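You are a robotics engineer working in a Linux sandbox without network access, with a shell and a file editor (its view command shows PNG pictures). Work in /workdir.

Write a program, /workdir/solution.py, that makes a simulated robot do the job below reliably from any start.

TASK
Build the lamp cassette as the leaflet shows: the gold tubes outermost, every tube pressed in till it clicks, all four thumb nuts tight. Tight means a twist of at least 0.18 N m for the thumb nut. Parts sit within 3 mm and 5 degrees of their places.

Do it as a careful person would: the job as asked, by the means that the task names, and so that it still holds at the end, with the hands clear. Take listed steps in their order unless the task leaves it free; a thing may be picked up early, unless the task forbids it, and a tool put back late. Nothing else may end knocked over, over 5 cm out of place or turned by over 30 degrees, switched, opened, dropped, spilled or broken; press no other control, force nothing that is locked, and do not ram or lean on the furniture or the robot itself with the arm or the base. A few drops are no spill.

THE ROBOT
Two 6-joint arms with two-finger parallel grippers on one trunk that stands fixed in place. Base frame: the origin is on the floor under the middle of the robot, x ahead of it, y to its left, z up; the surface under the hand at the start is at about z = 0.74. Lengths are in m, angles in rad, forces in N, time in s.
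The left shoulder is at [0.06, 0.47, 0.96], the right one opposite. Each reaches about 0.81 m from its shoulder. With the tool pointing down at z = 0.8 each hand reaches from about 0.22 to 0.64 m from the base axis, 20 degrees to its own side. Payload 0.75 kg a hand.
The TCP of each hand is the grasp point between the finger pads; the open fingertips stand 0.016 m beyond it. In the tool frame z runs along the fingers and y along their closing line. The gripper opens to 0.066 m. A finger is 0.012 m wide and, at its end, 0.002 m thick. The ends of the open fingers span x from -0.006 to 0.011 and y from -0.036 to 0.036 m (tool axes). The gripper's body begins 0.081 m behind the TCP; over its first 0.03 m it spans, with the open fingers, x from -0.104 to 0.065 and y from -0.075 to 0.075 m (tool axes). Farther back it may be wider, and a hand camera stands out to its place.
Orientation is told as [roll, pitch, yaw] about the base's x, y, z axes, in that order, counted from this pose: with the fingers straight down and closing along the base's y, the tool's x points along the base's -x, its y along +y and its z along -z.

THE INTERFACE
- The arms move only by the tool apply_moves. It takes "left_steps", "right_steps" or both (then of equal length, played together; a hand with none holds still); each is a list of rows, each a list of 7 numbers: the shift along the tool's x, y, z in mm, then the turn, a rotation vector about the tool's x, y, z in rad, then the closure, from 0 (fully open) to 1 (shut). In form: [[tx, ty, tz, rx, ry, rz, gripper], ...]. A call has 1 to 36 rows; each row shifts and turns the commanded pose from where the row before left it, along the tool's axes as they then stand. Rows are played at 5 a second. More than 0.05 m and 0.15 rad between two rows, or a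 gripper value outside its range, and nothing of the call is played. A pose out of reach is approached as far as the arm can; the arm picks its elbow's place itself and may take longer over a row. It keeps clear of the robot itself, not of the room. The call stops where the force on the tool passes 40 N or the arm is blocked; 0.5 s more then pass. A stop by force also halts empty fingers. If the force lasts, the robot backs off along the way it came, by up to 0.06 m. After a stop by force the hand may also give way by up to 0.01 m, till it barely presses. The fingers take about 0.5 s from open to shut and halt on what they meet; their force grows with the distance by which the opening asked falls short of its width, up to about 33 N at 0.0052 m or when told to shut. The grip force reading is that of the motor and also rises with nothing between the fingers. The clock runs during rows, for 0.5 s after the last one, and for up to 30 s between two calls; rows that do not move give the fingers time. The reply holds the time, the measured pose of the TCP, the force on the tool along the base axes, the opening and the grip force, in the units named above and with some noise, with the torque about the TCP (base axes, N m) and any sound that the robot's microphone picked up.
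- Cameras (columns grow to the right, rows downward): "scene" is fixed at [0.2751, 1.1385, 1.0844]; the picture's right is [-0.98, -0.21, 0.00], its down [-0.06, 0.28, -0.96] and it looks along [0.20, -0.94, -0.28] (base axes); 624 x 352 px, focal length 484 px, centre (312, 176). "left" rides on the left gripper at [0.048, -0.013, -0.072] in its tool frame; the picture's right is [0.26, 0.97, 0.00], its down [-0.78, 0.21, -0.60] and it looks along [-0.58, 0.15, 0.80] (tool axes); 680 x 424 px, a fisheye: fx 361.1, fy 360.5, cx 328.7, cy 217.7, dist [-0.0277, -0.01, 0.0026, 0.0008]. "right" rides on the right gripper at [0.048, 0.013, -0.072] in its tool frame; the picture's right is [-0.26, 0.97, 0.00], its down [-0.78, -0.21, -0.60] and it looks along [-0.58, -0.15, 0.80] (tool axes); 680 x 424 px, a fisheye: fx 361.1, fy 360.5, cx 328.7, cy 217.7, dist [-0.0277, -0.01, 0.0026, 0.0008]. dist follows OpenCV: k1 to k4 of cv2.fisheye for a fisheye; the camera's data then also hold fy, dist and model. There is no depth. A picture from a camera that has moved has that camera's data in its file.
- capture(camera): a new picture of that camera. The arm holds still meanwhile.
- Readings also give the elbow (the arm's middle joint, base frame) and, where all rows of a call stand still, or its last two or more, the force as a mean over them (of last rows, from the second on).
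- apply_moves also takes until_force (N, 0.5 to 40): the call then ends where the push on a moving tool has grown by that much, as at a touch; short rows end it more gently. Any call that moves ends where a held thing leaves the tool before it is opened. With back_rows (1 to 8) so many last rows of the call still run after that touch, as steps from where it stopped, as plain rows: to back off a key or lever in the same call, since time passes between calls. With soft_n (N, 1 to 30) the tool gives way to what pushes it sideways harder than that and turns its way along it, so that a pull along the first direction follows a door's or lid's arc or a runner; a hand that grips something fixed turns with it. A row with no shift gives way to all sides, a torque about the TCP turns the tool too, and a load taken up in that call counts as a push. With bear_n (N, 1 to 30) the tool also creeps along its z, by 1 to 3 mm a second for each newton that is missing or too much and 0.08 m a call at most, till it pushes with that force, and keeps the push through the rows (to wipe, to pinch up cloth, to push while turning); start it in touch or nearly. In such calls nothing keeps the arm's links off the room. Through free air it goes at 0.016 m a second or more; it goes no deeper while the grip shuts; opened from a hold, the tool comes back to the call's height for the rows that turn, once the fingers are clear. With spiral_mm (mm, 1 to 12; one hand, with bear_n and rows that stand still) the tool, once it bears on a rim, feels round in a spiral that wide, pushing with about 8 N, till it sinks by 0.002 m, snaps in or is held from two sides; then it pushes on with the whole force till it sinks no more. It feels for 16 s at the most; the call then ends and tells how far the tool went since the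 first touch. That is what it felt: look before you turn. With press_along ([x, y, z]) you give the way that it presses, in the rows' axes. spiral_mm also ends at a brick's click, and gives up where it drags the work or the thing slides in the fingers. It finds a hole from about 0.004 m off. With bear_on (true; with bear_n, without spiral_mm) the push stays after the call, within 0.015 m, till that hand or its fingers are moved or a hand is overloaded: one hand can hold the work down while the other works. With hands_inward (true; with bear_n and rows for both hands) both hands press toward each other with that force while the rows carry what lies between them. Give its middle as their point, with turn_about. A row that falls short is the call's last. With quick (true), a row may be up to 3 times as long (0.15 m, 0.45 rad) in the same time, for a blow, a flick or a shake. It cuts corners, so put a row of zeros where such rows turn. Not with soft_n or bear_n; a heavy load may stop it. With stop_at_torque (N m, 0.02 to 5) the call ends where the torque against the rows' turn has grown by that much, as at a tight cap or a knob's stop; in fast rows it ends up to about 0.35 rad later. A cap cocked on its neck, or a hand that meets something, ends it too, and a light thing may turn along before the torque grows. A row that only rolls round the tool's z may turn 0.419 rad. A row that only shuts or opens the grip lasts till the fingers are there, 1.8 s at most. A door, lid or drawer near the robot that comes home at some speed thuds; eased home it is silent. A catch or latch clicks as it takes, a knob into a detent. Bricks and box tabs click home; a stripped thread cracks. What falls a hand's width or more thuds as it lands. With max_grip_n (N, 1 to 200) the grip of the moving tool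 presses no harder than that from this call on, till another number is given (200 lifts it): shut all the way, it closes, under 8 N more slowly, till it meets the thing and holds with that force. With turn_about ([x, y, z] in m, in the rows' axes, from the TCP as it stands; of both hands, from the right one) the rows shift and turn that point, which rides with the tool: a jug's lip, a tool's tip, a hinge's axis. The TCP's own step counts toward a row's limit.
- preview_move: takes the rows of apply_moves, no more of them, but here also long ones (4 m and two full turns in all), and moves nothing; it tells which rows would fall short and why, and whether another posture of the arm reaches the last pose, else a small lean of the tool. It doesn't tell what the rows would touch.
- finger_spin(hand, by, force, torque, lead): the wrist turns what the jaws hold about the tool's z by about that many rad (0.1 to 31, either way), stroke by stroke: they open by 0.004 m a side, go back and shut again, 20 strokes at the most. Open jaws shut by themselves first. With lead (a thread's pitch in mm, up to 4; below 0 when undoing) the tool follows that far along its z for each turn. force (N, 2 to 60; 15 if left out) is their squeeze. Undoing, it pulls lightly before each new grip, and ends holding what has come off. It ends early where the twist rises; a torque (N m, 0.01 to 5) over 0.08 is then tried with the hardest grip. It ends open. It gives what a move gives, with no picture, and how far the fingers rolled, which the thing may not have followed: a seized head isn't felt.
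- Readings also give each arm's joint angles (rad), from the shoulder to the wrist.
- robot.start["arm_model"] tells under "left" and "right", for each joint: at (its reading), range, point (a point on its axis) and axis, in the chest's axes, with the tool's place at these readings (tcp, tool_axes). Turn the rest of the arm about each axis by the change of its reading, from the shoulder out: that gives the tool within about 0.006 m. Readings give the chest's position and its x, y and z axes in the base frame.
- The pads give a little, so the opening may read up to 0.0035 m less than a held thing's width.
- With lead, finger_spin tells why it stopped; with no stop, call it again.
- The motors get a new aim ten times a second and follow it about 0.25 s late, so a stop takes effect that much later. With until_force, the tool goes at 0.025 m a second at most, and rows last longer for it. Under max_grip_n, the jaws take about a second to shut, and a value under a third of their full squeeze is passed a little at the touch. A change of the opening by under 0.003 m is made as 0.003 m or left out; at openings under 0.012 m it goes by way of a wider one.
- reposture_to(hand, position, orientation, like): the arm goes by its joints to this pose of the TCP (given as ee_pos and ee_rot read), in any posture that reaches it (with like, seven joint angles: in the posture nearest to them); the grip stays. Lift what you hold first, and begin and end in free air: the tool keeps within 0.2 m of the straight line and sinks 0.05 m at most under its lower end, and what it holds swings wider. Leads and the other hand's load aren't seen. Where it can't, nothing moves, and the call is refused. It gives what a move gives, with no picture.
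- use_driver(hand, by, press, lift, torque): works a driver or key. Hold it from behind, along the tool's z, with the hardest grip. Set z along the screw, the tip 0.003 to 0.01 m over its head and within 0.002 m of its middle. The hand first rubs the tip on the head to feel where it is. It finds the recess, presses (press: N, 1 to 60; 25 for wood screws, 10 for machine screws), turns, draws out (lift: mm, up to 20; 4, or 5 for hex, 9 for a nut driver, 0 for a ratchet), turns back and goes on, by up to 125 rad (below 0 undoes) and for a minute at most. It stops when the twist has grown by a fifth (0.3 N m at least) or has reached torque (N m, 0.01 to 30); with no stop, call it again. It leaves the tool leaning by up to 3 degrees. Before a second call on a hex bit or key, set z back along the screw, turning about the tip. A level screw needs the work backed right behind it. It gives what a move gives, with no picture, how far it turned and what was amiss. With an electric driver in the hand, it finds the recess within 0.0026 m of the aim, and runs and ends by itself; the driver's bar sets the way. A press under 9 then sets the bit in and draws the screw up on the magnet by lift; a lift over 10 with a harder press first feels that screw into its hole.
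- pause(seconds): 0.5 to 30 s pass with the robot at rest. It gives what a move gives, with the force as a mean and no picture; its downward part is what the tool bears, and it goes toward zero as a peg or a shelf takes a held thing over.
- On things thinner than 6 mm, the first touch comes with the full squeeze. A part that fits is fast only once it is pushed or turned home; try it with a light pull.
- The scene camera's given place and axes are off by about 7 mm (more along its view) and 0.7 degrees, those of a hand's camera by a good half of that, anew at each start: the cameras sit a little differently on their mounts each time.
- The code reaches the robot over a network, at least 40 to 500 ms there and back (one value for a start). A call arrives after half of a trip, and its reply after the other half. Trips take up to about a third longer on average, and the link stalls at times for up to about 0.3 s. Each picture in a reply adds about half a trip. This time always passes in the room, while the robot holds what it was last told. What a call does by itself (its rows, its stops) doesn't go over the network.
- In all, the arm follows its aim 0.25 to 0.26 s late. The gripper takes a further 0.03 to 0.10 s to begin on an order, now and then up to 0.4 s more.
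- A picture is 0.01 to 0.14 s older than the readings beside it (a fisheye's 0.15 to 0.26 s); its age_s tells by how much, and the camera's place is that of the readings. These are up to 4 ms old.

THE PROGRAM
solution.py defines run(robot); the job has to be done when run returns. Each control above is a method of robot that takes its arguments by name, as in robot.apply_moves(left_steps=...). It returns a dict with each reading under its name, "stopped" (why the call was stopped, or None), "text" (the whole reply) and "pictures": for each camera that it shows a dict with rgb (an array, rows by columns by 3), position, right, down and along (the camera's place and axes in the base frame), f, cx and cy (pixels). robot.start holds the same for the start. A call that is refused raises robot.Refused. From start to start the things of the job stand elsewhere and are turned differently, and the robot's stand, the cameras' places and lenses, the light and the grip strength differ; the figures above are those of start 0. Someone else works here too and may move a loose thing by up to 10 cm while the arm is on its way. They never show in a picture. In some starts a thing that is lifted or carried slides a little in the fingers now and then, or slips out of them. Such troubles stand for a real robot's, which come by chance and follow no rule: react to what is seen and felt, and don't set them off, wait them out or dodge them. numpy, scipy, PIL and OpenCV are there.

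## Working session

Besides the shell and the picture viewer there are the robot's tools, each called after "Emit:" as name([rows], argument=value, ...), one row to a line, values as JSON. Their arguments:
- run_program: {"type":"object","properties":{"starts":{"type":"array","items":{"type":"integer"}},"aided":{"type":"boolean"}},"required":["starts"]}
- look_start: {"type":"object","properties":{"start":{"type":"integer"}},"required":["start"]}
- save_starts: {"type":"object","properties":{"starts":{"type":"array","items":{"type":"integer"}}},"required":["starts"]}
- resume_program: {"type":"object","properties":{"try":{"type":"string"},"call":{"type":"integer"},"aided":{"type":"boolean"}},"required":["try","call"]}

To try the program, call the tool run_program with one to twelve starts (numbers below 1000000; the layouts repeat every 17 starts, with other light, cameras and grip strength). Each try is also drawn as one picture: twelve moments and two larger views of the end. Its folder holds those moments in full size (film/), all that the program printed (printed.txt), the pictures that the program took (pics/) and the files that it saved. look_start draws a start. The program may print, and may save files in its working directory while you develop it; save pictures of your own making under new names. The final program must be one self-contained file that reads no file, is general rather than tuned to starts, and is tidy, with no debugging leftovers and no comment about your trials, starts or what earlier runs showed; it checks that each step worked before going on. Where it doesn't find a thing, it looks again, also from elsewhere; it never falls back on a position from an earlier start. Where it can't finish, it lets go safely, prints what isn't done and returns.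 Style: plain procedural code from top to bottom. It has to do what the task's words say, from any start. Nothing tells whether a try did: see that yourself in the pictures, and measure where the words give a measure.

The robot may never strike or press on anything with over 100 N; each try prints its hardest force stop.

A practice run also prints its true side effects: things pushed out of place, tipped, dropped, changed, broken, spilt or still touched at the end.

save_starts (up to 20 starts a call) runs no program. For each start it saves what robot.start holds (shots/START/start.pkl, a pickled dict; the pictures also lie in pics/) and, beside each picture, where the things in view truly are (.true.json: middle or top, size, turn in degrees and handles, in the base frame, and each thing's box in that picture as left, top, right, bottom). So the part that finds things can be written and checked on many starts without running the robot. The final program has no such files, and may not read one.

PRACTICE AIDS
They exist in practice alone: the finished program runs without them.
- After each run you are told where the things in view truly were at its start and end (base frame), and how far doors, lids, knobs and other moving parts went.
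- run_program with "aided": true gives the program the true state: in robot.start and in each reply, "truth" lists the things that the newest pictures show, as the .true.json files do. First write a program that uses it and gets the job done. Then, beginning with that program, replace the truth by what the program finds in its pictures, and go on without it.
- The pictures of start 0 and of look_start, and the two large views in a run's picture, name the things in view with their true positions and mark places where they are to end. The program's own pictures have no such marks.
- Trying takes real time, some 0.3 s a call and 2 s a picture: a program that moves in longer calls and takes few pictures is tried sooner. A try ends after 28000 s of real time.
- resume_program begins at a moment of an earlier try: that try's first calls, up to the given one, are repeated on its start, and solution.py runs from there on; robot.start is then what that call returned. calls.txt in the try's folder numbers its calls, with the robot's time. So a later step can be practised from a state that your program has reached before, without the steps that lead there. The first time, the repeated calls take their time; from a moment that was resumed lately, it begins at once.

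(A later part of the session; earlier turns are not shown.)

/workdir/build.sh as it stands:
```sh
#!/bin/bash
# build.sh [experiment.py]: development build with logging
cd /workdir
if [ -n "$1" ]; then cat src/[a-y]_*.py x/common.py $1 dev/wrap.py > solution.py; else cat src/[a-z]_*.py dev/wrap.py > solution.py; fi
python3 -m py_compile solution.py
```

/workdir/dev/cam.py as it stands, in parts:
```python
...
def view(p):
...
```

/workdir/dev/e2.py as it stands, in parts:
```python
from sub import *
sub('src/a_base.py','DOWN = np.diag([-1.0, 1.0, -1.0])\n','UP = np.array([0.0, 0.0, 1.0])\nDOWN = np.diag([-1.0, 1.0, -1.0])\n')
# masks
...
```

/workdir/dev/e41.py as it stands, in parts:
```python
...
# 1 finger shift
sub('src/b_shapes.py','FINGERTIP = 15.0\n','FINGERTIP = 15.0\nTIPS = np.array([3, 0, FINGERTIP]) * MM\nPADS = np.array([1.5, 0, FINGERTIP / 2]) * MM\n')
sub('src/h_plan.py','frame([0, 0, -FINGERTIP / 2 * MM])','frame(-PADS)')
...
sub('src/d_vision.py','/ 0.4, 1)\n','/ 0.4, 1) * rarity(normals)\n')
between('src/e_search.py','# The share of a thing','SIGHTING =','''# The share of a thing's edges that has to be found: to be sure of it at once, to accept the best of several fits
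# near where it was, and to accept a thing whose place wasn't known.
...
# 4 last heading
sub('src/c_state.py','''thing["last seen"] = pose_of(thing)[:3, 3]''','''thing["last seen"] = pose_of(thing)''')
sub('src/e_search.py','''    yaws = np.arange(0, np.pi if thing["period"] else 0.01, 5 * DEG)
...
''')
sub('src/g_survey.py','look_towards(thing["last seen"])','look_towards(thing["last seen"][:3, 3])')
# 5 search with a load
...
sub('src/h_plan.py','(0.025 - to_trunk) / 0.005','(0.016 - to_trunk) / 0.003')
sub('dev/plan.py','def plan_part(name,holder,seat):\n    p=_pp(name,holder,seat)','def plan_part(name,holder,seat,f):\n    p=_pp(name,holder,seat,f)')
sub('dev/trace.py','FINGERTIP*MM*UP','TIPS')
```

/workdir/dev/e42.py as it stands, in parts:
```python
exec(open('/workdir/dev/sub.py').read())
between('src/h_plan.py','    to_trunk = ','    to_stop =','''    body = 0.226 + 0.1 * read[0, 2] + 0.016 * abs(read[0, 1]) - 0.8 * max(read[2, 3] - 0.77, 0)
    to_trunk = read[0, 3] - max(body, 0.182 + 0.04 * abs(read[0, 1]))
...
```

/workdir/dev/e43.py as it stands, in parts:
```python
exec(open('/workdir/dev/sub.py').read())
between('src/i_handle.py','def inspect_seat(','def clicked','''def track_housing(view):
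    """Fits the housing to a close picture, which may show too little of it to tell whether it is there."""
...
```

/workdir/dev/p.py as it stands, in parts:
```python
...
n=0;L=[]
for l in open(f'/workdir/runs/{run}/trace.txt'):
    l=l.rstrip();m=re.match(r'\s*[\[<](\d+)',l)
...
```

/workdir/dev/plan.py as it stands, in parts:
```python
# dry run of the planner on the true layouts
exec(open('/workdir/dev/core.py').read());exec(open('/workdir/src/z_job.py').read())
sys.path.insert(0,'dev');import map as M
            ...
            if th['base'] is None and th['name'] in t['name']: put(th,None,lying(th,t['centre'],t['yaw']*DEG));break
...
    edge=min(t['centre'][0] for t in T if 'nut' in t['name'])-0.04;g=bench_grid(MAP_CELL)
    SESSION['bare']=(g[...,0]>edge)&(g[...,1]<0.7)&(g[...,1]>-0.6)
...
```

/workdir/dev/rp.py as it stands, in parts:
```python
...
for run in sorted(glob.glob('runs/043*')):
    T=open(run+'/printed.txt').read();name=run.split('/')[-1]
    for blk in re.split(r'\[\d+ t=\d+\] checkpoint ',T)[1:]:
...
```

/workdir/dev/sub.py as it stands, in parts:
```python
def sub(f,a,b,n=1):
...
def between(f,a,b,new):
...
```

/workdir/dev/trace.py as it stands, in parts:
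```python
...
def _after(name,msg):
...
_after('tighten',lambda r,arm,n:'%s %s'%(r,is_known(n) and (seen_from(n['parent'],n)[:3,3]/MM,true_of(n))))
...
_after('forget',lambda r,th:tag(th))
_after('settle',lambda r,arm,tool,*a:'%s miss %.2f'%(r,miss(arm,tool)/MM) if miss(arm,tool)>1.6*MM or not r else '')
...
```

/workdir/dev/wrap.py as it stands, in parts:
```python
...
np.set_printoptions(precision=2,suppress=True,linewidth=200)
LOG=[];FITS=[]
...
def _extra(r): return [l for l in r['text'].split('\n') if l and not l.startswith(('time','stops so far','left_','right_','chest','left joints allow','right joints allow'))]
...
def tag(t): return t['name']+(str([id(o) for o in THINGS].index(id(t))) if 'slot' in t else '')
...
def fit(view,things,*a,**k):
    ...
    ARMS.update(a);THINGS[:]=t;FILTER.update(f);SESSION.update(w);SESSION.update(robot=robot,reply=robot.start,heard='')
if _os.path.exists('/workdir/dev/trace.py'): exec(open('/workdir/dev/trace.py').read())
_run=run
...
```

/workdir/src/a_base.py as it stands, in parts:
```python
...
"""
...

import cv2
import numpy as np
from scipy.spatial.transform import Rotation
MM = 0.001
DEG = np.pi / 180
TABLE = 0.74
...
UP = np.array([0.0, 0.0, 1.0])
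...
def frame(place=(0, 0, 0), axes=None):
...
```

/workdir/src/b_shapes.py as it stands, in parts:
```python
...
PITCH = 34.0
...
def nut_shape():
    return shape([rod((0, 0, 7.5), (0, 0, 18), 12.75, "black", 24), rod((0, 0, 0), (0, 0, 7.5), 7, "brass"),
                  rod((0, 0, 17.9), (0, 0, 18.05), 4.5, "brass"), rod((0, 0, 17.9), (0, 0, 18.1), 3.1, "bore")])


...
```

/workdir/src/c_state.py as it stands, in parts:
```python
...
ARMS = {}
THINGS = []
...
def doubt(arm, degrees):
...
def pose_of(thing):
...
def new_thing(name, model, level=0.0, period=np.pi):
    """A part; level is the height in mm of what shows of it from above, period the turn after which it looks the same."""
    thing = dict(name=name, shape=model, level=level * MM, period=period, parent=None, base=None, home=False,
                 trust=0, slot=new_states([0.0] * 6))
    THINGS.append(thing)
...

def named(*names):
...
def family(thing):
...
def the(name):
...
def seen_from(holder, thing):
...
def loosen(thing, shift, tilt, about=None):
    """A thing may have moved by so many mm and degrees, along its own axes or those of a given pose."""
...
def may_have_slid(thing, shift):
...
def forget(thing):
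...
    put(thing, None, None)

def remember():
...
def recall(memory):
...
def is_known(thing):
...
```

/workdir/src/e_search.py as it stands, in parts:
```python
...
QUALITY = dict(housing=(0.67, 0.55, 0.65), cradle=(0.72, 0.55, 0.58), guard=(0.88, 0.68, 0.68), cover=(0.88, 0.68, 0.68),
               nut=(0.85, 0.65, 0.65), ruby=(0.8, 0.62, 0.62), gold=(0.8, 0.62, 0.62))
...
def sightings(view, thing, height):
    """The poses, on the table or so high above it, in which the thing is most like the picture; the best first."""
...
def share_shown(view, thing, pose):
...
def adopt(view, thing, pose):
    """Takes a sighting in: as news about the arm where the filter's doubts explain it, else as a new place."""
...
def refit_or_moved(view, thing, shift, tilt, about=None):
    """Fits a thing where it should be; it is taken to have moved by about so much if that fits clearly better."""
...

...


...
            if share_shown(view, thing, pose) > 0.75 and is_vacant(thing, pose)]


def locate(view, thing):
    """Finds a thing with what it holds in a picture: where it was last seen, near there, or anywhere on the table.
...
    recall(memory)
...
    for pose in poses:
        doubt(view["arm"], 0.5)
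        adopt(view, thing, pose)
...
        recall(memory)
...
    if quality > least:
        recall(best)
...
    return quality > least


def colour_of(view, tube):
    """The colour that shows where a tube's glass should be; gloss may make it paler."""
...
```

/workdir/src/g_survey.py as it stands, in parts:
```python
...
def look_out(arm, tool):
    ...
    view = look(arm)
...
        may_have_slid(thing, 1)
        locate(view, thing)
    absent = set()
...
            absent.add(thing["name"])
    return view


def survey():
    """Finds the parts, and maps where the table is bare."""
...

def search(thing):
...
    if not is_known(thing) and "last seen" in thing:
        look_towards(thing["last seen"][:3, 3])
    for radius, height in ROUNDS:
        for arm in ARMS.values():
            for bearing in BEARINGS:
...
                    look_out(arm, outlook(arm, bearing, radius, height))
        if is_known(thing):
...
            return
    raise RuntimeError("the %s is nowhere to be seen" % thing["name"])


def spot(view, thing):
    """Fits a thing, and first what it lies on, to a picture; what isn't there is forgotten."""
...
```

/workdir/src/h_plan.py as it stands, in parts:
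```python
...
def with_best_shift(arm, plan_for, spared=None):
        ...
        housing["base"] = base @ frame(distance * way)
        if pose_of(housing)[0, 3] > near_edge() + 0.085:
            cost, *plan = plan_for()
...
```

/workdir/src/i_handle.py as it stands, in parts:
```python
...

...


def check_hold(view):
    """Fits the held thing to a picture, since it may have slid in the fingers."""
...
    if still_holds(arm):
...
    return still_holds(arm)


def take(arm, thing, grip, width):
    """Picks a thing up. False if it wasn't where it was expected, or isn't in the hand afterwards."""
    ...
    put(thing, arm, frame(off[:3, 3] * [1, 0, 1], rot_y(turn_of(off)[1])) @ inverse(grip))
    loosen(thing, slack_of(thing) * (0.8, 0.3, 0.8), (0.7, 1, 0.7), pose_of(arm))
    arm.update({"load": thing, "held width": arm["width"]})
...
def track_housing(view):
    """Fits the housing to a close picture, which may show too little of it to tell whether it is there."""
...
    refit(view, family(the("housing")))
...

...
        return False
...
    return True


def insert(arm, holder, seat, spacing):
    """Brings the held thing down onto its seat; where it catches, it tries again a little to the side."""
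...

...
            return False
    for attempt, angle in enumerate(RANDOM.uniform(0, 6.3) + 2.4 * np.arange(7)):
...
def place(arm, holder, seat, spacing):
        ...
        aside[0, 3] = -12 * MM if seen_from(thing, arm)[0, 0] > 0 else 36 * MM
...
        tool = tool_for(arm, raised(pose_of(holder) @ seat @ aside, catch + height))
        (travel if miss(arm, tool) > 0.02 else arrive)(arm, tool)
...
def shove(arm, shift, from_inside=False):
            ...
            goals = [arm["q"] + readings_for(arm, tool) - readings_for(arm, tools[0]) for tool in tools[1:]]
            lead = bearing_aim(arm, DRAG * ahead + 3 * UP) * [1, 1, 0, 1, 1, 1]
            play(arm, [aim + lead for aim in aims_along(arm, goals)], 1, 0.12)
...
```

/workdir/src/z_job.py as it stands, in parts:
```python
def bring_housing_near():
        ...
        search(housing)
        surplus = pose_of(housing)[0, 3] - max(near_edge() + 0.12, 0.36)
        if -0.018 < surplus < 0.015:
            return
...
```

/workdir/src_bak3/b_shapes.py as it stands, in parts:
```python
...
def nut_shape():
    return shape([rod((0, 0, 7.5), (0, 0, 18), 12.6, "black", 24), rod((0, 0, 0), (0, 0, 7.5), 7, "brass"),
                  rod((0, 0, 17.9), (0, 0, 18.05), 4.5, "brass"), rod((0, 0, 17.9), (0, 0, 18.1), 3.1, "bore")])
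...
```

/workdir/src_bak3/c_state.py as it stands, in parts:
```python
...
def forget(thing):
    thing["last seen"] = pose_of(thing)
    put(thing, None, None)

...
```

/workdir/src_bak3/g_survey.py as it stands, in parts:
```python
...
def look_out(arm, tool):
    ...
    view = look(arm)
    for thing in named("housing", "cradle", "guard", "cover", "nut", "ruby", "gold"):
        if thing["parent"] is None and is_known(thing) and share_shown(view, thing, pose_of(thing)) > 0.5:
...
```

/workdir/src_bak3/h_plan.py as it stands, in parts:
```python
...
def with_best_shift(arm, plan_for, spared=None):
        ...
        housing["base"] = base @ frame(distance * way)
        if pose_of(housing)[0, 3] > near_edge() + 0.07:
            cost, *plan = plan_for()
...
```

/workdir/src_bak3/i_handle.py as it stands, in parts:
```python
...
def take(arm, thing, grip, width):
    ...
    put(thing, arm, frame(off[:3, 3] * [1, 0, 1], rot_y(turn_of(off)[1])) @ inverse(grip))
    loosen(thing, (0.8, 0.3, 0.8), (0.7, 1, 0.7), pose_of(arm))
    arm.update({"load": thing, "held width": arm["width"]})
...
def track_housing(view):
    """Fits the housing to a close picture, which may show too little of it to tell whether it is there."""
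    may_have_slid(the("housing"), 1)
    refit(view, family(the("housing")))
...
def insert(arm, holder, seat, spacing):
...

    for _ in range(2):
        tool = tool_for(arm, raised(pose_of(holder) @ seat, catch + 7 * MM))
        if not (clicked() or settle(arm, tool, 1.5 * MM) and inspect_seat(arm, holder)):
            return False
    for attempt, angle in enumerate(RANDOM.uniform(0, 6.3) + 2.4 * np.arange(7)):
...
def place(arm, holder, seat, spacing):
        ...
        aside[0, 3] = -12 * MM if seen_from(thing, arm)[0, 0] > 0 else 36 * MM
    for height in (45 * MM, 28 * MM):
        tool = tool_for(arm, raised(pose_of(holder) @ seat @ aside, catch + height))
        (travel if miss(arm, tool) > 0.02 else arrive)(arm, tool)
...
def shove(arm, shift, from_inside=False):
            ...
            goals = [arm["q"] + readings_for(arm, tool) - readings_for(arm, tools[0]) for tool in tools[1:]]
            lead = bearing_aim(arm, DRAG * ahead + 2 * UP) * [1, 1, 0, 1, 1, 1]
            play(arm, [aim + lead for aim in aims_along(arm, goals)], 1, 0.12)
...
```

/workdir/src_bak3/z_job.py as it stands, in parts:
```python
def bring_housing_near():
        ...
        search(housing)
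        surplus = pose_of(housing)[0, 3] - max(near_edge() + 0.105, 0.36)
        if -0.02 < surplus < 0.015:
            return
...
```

```bash
cd /workdir && cat > dev/e44.py <<'E'
exec(open('/workdir/dev/sub.py').read())
sub('src/b_shapes.py','(0, 0, 18), 12.6,','(0, 0, 18), 12.75,')
sub('src/c_state.py','''home=False,
                 slot=''','''home=False,
                 trust=0, slot=''')
sub('src/c_state.py','''    thing["last seen"] = pose_of(thing)
''','''    thing.update({"last seen": pose_of(thing), "trust": 0})
''')
between('src/e_search.py','def locate(','def colour_of(','''def is_sure(thing):
    return is_known(thing) and thing["trust"] >= QUALITY[thing["name"]][0]


def candidates(view, thing):
    """The poses in which a picture may show a thing; a part that has gone missing may also lie on top of others."""
    heights = (0, 0.013, 0.028, 0.045) if "last seen" in thing and thing["name"] in GRIPS else (0,)
    return [pose for height in heights for pose in sightings(view, thing, height)
            if share_shown(view, thing, pose) > 0.75 and is_vacant(thing, pose)]


def locate(view, thing):
    """Finds a thing with what it holds in a picture: where it was last seen, near there, or anywhere on the table.
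    A match far from its known place counts only if it is better than all that it has had there."""
    memory, known = remember(), pose_of(thing) if is_known(thing) else None
    sure, least = QUALITY[thing["name"]][0], QUALITY[thing["name"]][2 if known is None else 1]
    found = [(known is not None and fit(view, family(thing)) or 0, remember())]
    recall(memory)
    poses = candidates(view, thing) if found[0][0] <= sure else []
    if 0 < found[0][0] <= sure:
        poses += [known @ frame([x * MM, y * MM, 0]) for x in (0, -16, 16) for y in (0, -17, 17, -PITCH, PITCH)]
    for pose in poses:
        doubt(view["arm"], 0.5)
        adopt(view, thing, pose)
        quality = (fit(view, family(thing)) or 0) - 0.04 - (pose[2, 3] - TABLE)
        if quality > thing["trust"] or known is None or np.linalg.norm((pose - known)[:3, 3]) < 0.15:
            found.append((quality, remember()))
        recall(memory)
    quality, best = max(found, key=first)
    if quality > least:
        recall(best)
        if share_shown(view, thing, pose_of(thing)) > 0.7:
            thing["trust"] = max(thing["trust"], quality)
    return quality > least


''')
between('src/g_survey.py','''    for thing in named("housing", "cradle"''','def survey(','''    loose = [thing for thing in named(*QUALITY) if thing["parent"] is None]
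    shown = [is_known(thing) and share_shown(view, thing, pose_of(thing)) > 0.5 for thing in loose]
    for thing in compress(loose, shown):
        may_have_slid(thing, 1)
        locate(view, thing)
    absent = set()
    for thing in sorted(compress(loose, np.logical_not(shown)), key=is_known):
        if not (is_sure(thing) or thing["name"] in absent or locate(view, thing) or is_known(thing)):
            absent.add(thing["name"])
    return view


''')
sub('src/a_base.py','import cv2\n','from itertools import compress\n\nimport cv2\n')
between('src/g_survey.py','def search(','def spot(','''def search(thing):
    """Looks for a thing that is lost or in doubt, first where it was last seen and then all over the bench."""
    if not is_known(thing) and "last seen" in thing:
        look_towards(thing["last seen"][:3, 3])
    for radius, height in ROUNDS:
        for arm in ARMS.values():
            for bearing in BEARINGS:
                if not is_sure(thing):
                    look_out(arm, outlook(arm, bearing, radius, height))
        if is_known(thing):
            thing["trust"] = max(thing["trust"], QUALITY[thing["name"]][0])
            return
    raise RuntimeError("the %s is nowhere to be seen" % thing["name"])


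''')
between('src/i_handle.py','def check_hold(','def take(','''def slack_of(thing):
    """Weights for doubts along the tool's axes: a picture tells little of where a held tube lies lengthwise."""
    return np.array([0.25 if thing["name"] in TUBES else 1, 1, 1])


def check_hold(view):
    """Fits the held thing to a picture, since it may have slid in the fingers."""
    arm, thing = view["arm"], view["arm"]["load"]
    if still_holds(arm):
        loosen(thing, slack_of(thing) * (0.15, 0.05, 0.15), (0.1, 0.3, 0.1), pose_of(arm))
        refit_or_moved(view, thing, slack_of(thing) * (3, 0.2, 3), (1, 6, 1), pose_of(arm))
    return still_holds(arm)


''')
sub('src/i_handle.py','loosen(thing, (0.8, 0.3, 0.8),','loosen(thing, slack_of(thing) * (0.8, 0.3, 0.8),')
sub('src/i_handle.py','may_have_slid(the("housing"), 1)','may_have_slid(the("housing"), 0.3)')
sub('src/i_handle.py','def insert(','''def is_tipped(thing):
    """Whether an end of the held tube has caught on the housing's wall; the tube then lies farther that way."""
    slope = seen_from(the("housing"), thing)[2, 0]
    if thing["name"] not in TUBES or abs(slope) < 2.5 * DEG or clicked():
        return False
    thing["base"] = thing["base"] @ frame([np.sign(slope) * 2.5 * MM, 0, 0])
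    return True


def insert(''')
sub('src/i_handle.py','''    for _ in range(2):
        tool = tool_for(arm, raised(pose_of(holder) @ seat, catch + 7 * MM))
        if not (clicked() or settle(arm, tool, 1.5 * MM) and inspect_seat(arm, holder)):
''','''    for height in (12 * MM if thing["name"] in TUBES else 7 * MM, 7 * MM):
        tool = tool_for(arm, raised(pose_of(holder) @ seat, catch + height))
        arrived = clicked() or settle(arm, tool, 1.5 * MM)
        if not (clicked() or inspect_seat(arm, holder) and not is_tipped(thing) and arrived):
''')
sub('src/i_handle.py','''    for height in (45 * MM, 28 * MM):
''','''    for height in (45 * MM if holder["parent"] is not None else 75 * MM, 28 * MM):
''')
sub('src/i_handle.py','DRAG * ahead + 2 * UP','DRAG * ahead + 3 * UP')
sub('src/z_job.py','near_edge() + 0.105','near_edge() + 0.12')
sub('src/z_job.py','-0.02 < surplus < 0.015','-0.018 < surplus < 0.015')
sub('src/h_plan.py','near_edge() + 0.07','near_edge() + 0.085')
sub('dev/wrap.py','LOG=[];FITS=[]','''LOG=[];FITS=[]
import builtins as _bi
def print(*a):
    with open('trace.txt','a') as f: _bi.print(*a,file=f)
    if str(a[0]).startswith(('The lamp','Traceback','calls')): _bi.print(*a)''')
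sub('dev/p.py','/printed.txt','/trace.txt')
sub('dev/sum.py','/printed.txt','/trace.txt')
sub('dev/plan.py',"    edge=min(","    for th in THINGS: th['trust']=1\n    edge=min(")
sub('dev/trace.py',"_after('forget',","_after('is_tipped',lambda r,th:r and 'TIPPED')\n_after('survey',lambda r:str(['%s %.2f'%(tag(t),t['trust']) for t in named(*QUALITY)]))\n_after('forget',")
E
python3 dev/e44.py && for r in runs/04[0-3]*; do cp $r/printed.txt $r/trace.txt; done; ./build.sh && export OMP_NUM_THREADS=1 OPENBLAS_NUM_THREADS=1; (timeout 500 python3 dev/plan.py 0 1 2 3 4 5 6 7 8 > /tmp/p1.txt 2>&1 & timeout 500 python3 dev/plan.py 9 10 11 12 13 14 15 16 > /tmp/p2.txt 2>&1; wait); cat /tmp/p1.txt /tmp/p2.txt | sed -E 's/(r|g)L:[0-9]\/-?[0-9]+\/11 //g' | cut -c1-330
```

```text
0: [aside [0.45 0.45]] [aside [0.3  0.35]] [shove l 121 -> [0.36 0.05]] gR:4/20/38 cL:3/-15/52 cR:0/5/52 nL:10/30/25 nL:0/-5/25 nL:1/-10/25 nL:1/-10/25 TL:0 TL:0 TL:0 [shove l 75 -> [ 0.36 -0.02]] TR:0  5s
1: [aside [0.37 0.46]] [shove l 111 -> [0.43 0.11]] gR:13/15/11 [shove l 105 -> [0.42 0.  ]] cL:0/0/52 cR:0/0/52 nL:1/10/25 nL:0/-5/25 nL:6/25/25 nL:19/25/25 [shove r 120 -> [0.43 0.12]] TL:0 TL:0 TL:0 [shove l 135 -> [ 0.42 -0.01]] TR:0  6s
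2: [aside [0.29 0.42]] [shove l 73 -> [0.36 0.06]] gR:3/20/11 cL:0/0/52 cR:1/-10/52 nL:0/-5/25 nL:1/-10/25 nL:1/-10/25 nL:8/25/25 TL:0 TL:0 TR:0 TR:3  5s
3: [shove l 70 -> [0.39 0.1 ]] gR:12/10/11 [shove l 105 -> [ 0.39 -0.  ]] cL:0/0/52 cR:1/5/52 nL:0/-5/25 nL:0/-5/25 nL:7/25/25 nL:67/35/25 [shove r 90 -> [0.39 0.09]] TL:0 TL:0 TR:0 [shove l 75 -> [0.39 0.01]] TR:0  5s
4: [shove l 78 -> [0.43 0.16]] gR:53/35/11 [shove l 90 -> [0.41 0.07]] cL:0/0/52 cR:1/0/52 nL:0/0/25 nL:0/5/25 nL:0/-5/25 nL:13/15/25 [shove r 90 -> [0.43 0.16]] TL:0 TL:0 TL:0 [shove l 135 -> [0.4  0.03]] TR:0  5s
5: [aside [0.27 0.34]] [shove l 83 -> [0.36 0.04]] gR:2/15/11 cL:1/10/52 cR:1/5/52 nL:0/-5/25 nL:0/5/25 nL:2/-15/25 nL:14/-20/25 [shove r 45 -> [0.36 0.08]] TL:0 TL:0 TR:0 [shove l 60 -> [0.36 0.02]] TR:0  5s
6: [aside [0.33 0.53]] [shove l 90 -> [0.4  0.04]] gR:4/-20/11 cL:0/0/52 cR:0/0/52 nL:0/-5/25 nL:1/-10/25 nL:1/-10/25 nL:23/35/25 TL:0 TL:0 TR:0 TR:2  5s
7: [aside [0.32 0.55]] [aside [0.27 0.42]] [shove l 83 -> [0.36 0.1 ]] gR:12/10/11 [shove l 90 -> [0.36 0.01]] cL:0/0/52 cR:1/-10/52 nL:1/-10/25 nL:1/-15/25 nL:4/-20/25 nL:17/25/25 [shove r 60 -> [0.36 0.07]] TL:0 TL:0 TR:0 [shove l 45 -> [0.36 0.03]] TR:0  5s
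8: [aside [0.3  0.29]] [aside [0.3  0.36]] [shove l 86 -> [0.36 0.08]] gR:10/-25/11 cL:0/-5/52 cR:2/0/52 nL:0/-5/25 nL:1/-10/25 nL:1/-10/25 nL:5/20/25 TL:0 TL:0 TR:0 [shove l 75 -> [0.37 0.01]] TR:0  5s
9: [aside [0.34 0.54]] [shove l 107 -> [0.41 0.11]] gR:13/5/11 [shove l 135 -> [ 0.41 -0.03]] cR:12/-15/52 [shove l 60 -> [ 0.41 -0.09]] cL:10/5/52 [shove r 60 -> [ 0.41 -0.03]] nL:18/20/25 [shove r 150 -> [0.4  0.12]] nL:0/-5/25 nL:1/-10/25 nL:1/-10/25 TL:0 TL:0 TL:0 [shove l 210 -> [ 0.41 -0.09]] TR:0  9s
10: [shove l 61 -> [0.42 0.1 ]] gL:10/5/11 gR:16/20/11 [shove l 90 -> [0.42 0.01]] cL:0/0/52 cR:7/-10/52 nL:1/5/25 nL:0/-5/25 nL:7/25/25 nL:18/25/25 [shove r 120 -> [0.42 0.13]] TL:0 TL:0 TL:0 [shove l 165 -> [ 0.42 -0.04]] TR:0  6s
11: [shove l 114 -> [0.38 0.08]] gR:8/25/38 cL:2/-15/52 cR:11/0/52 [shove l 75 -> [0.35 0.  ]] nL:18/25/25 [shove r 75 -> [0.38 0.08]] nL:1/-10/25 nL:1/-10/25 nL:1/-10/25 TL:0 TR:0 TL:6 [shove l 45 -> [0.36 0.03]] TR:0  6s
12: [shove l 96 -> [0.43 0.15]] gR:33/30/38 [shove l 165 -> [ 0.46 -0.01]] cL:0/0/52 cR:1/0/52 nL:1/10/25 nL:0/-5/25 nL:13/-10/25 [shove r 120 -> [0.44 0.11]] nL:12/30/25 TL:0 TL:0 TR:1 [shove l 300 -> [ 0.49 -0.18]] TR:4  7s
13: [aside [0.35 0.45]] [shove l 117 -> [0.37 0.02]] gR:1/10/11 cL:0/0/52 cR:0/0/52 nL:0/-5/25 nL:1/-10/25 nL:4/20/25 nL:21/30/25 [shove r 30 -> [0.36 0.05]] TL:0 TL:0 TR:0 TR:8  5s
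14: [aside [0.37 0.28]] [aside [0.37 0.35]] [shove l 86 -> [0.43 0.09]] gR:13/5/11 [shove l 135 -> [ 0.43 -0.05]] cL:16/-15/52 [shove r 165 -> [0.43 0.12]] cR:17/20/52 [shove l 75 -> [0.43 0.04]] nL:20/25/25 [shove r 75 -> [0.43 0.12]] nL:0/-5/25 nL:0/-5/25 nL:0/-5/25 TL:0 TL:0 TL:0 [shove l 225 -> [ 0.43 -0.11]] TR:0  8s
15: [shove l 35 -> [0.36 0.15]] gR:13/5/11 [shove l 150 -> [0.36 0.  ]] cR:11/-10/52 [shove l 60 -> [ 0.36 -0.06]] cL:1/5/52 nL:15/15/25 [shove r 165 -> [0.36 0.11]] nL:2/-15/25 nL:3/-20/25 nL:4/-20/25 TL:0 TR:0 TL:0 [shove r 60 -> [0.36 0.17]] TL:2  7s
16: [shove l 39 -> [0.36 0.07]] gR:9/20/38 cL:3/5/52 cR:9/0/52 [shove l 30 -> [0.36 0.04]] nL:11/30/25 nL:1/-10/25 nL:1/-15/25 nL:1/-15/25 TL:0 TL:0 TL:0 [shove l 60 -> [ 0.36 -0.02]] TR:0  5s
```

```bash
cd /workdir && sed -i 's/near_edge() + 0.12,/near_edge() + 0.115,/; s/-0.018 < surplus/-0.02 < surplus/' src/z_job.py && ./build.sh && grep -n "surplus" src/z_job.py
```

```text
6:        surplus = pose_of(housing)[0, 3] - max(near_edge() + 0.115, 0.36)
7:        if -0.02 < surplus < 0.015:
9:        shift = housing_axis([-surplus, 0, 0]) * abs(surplus)
```

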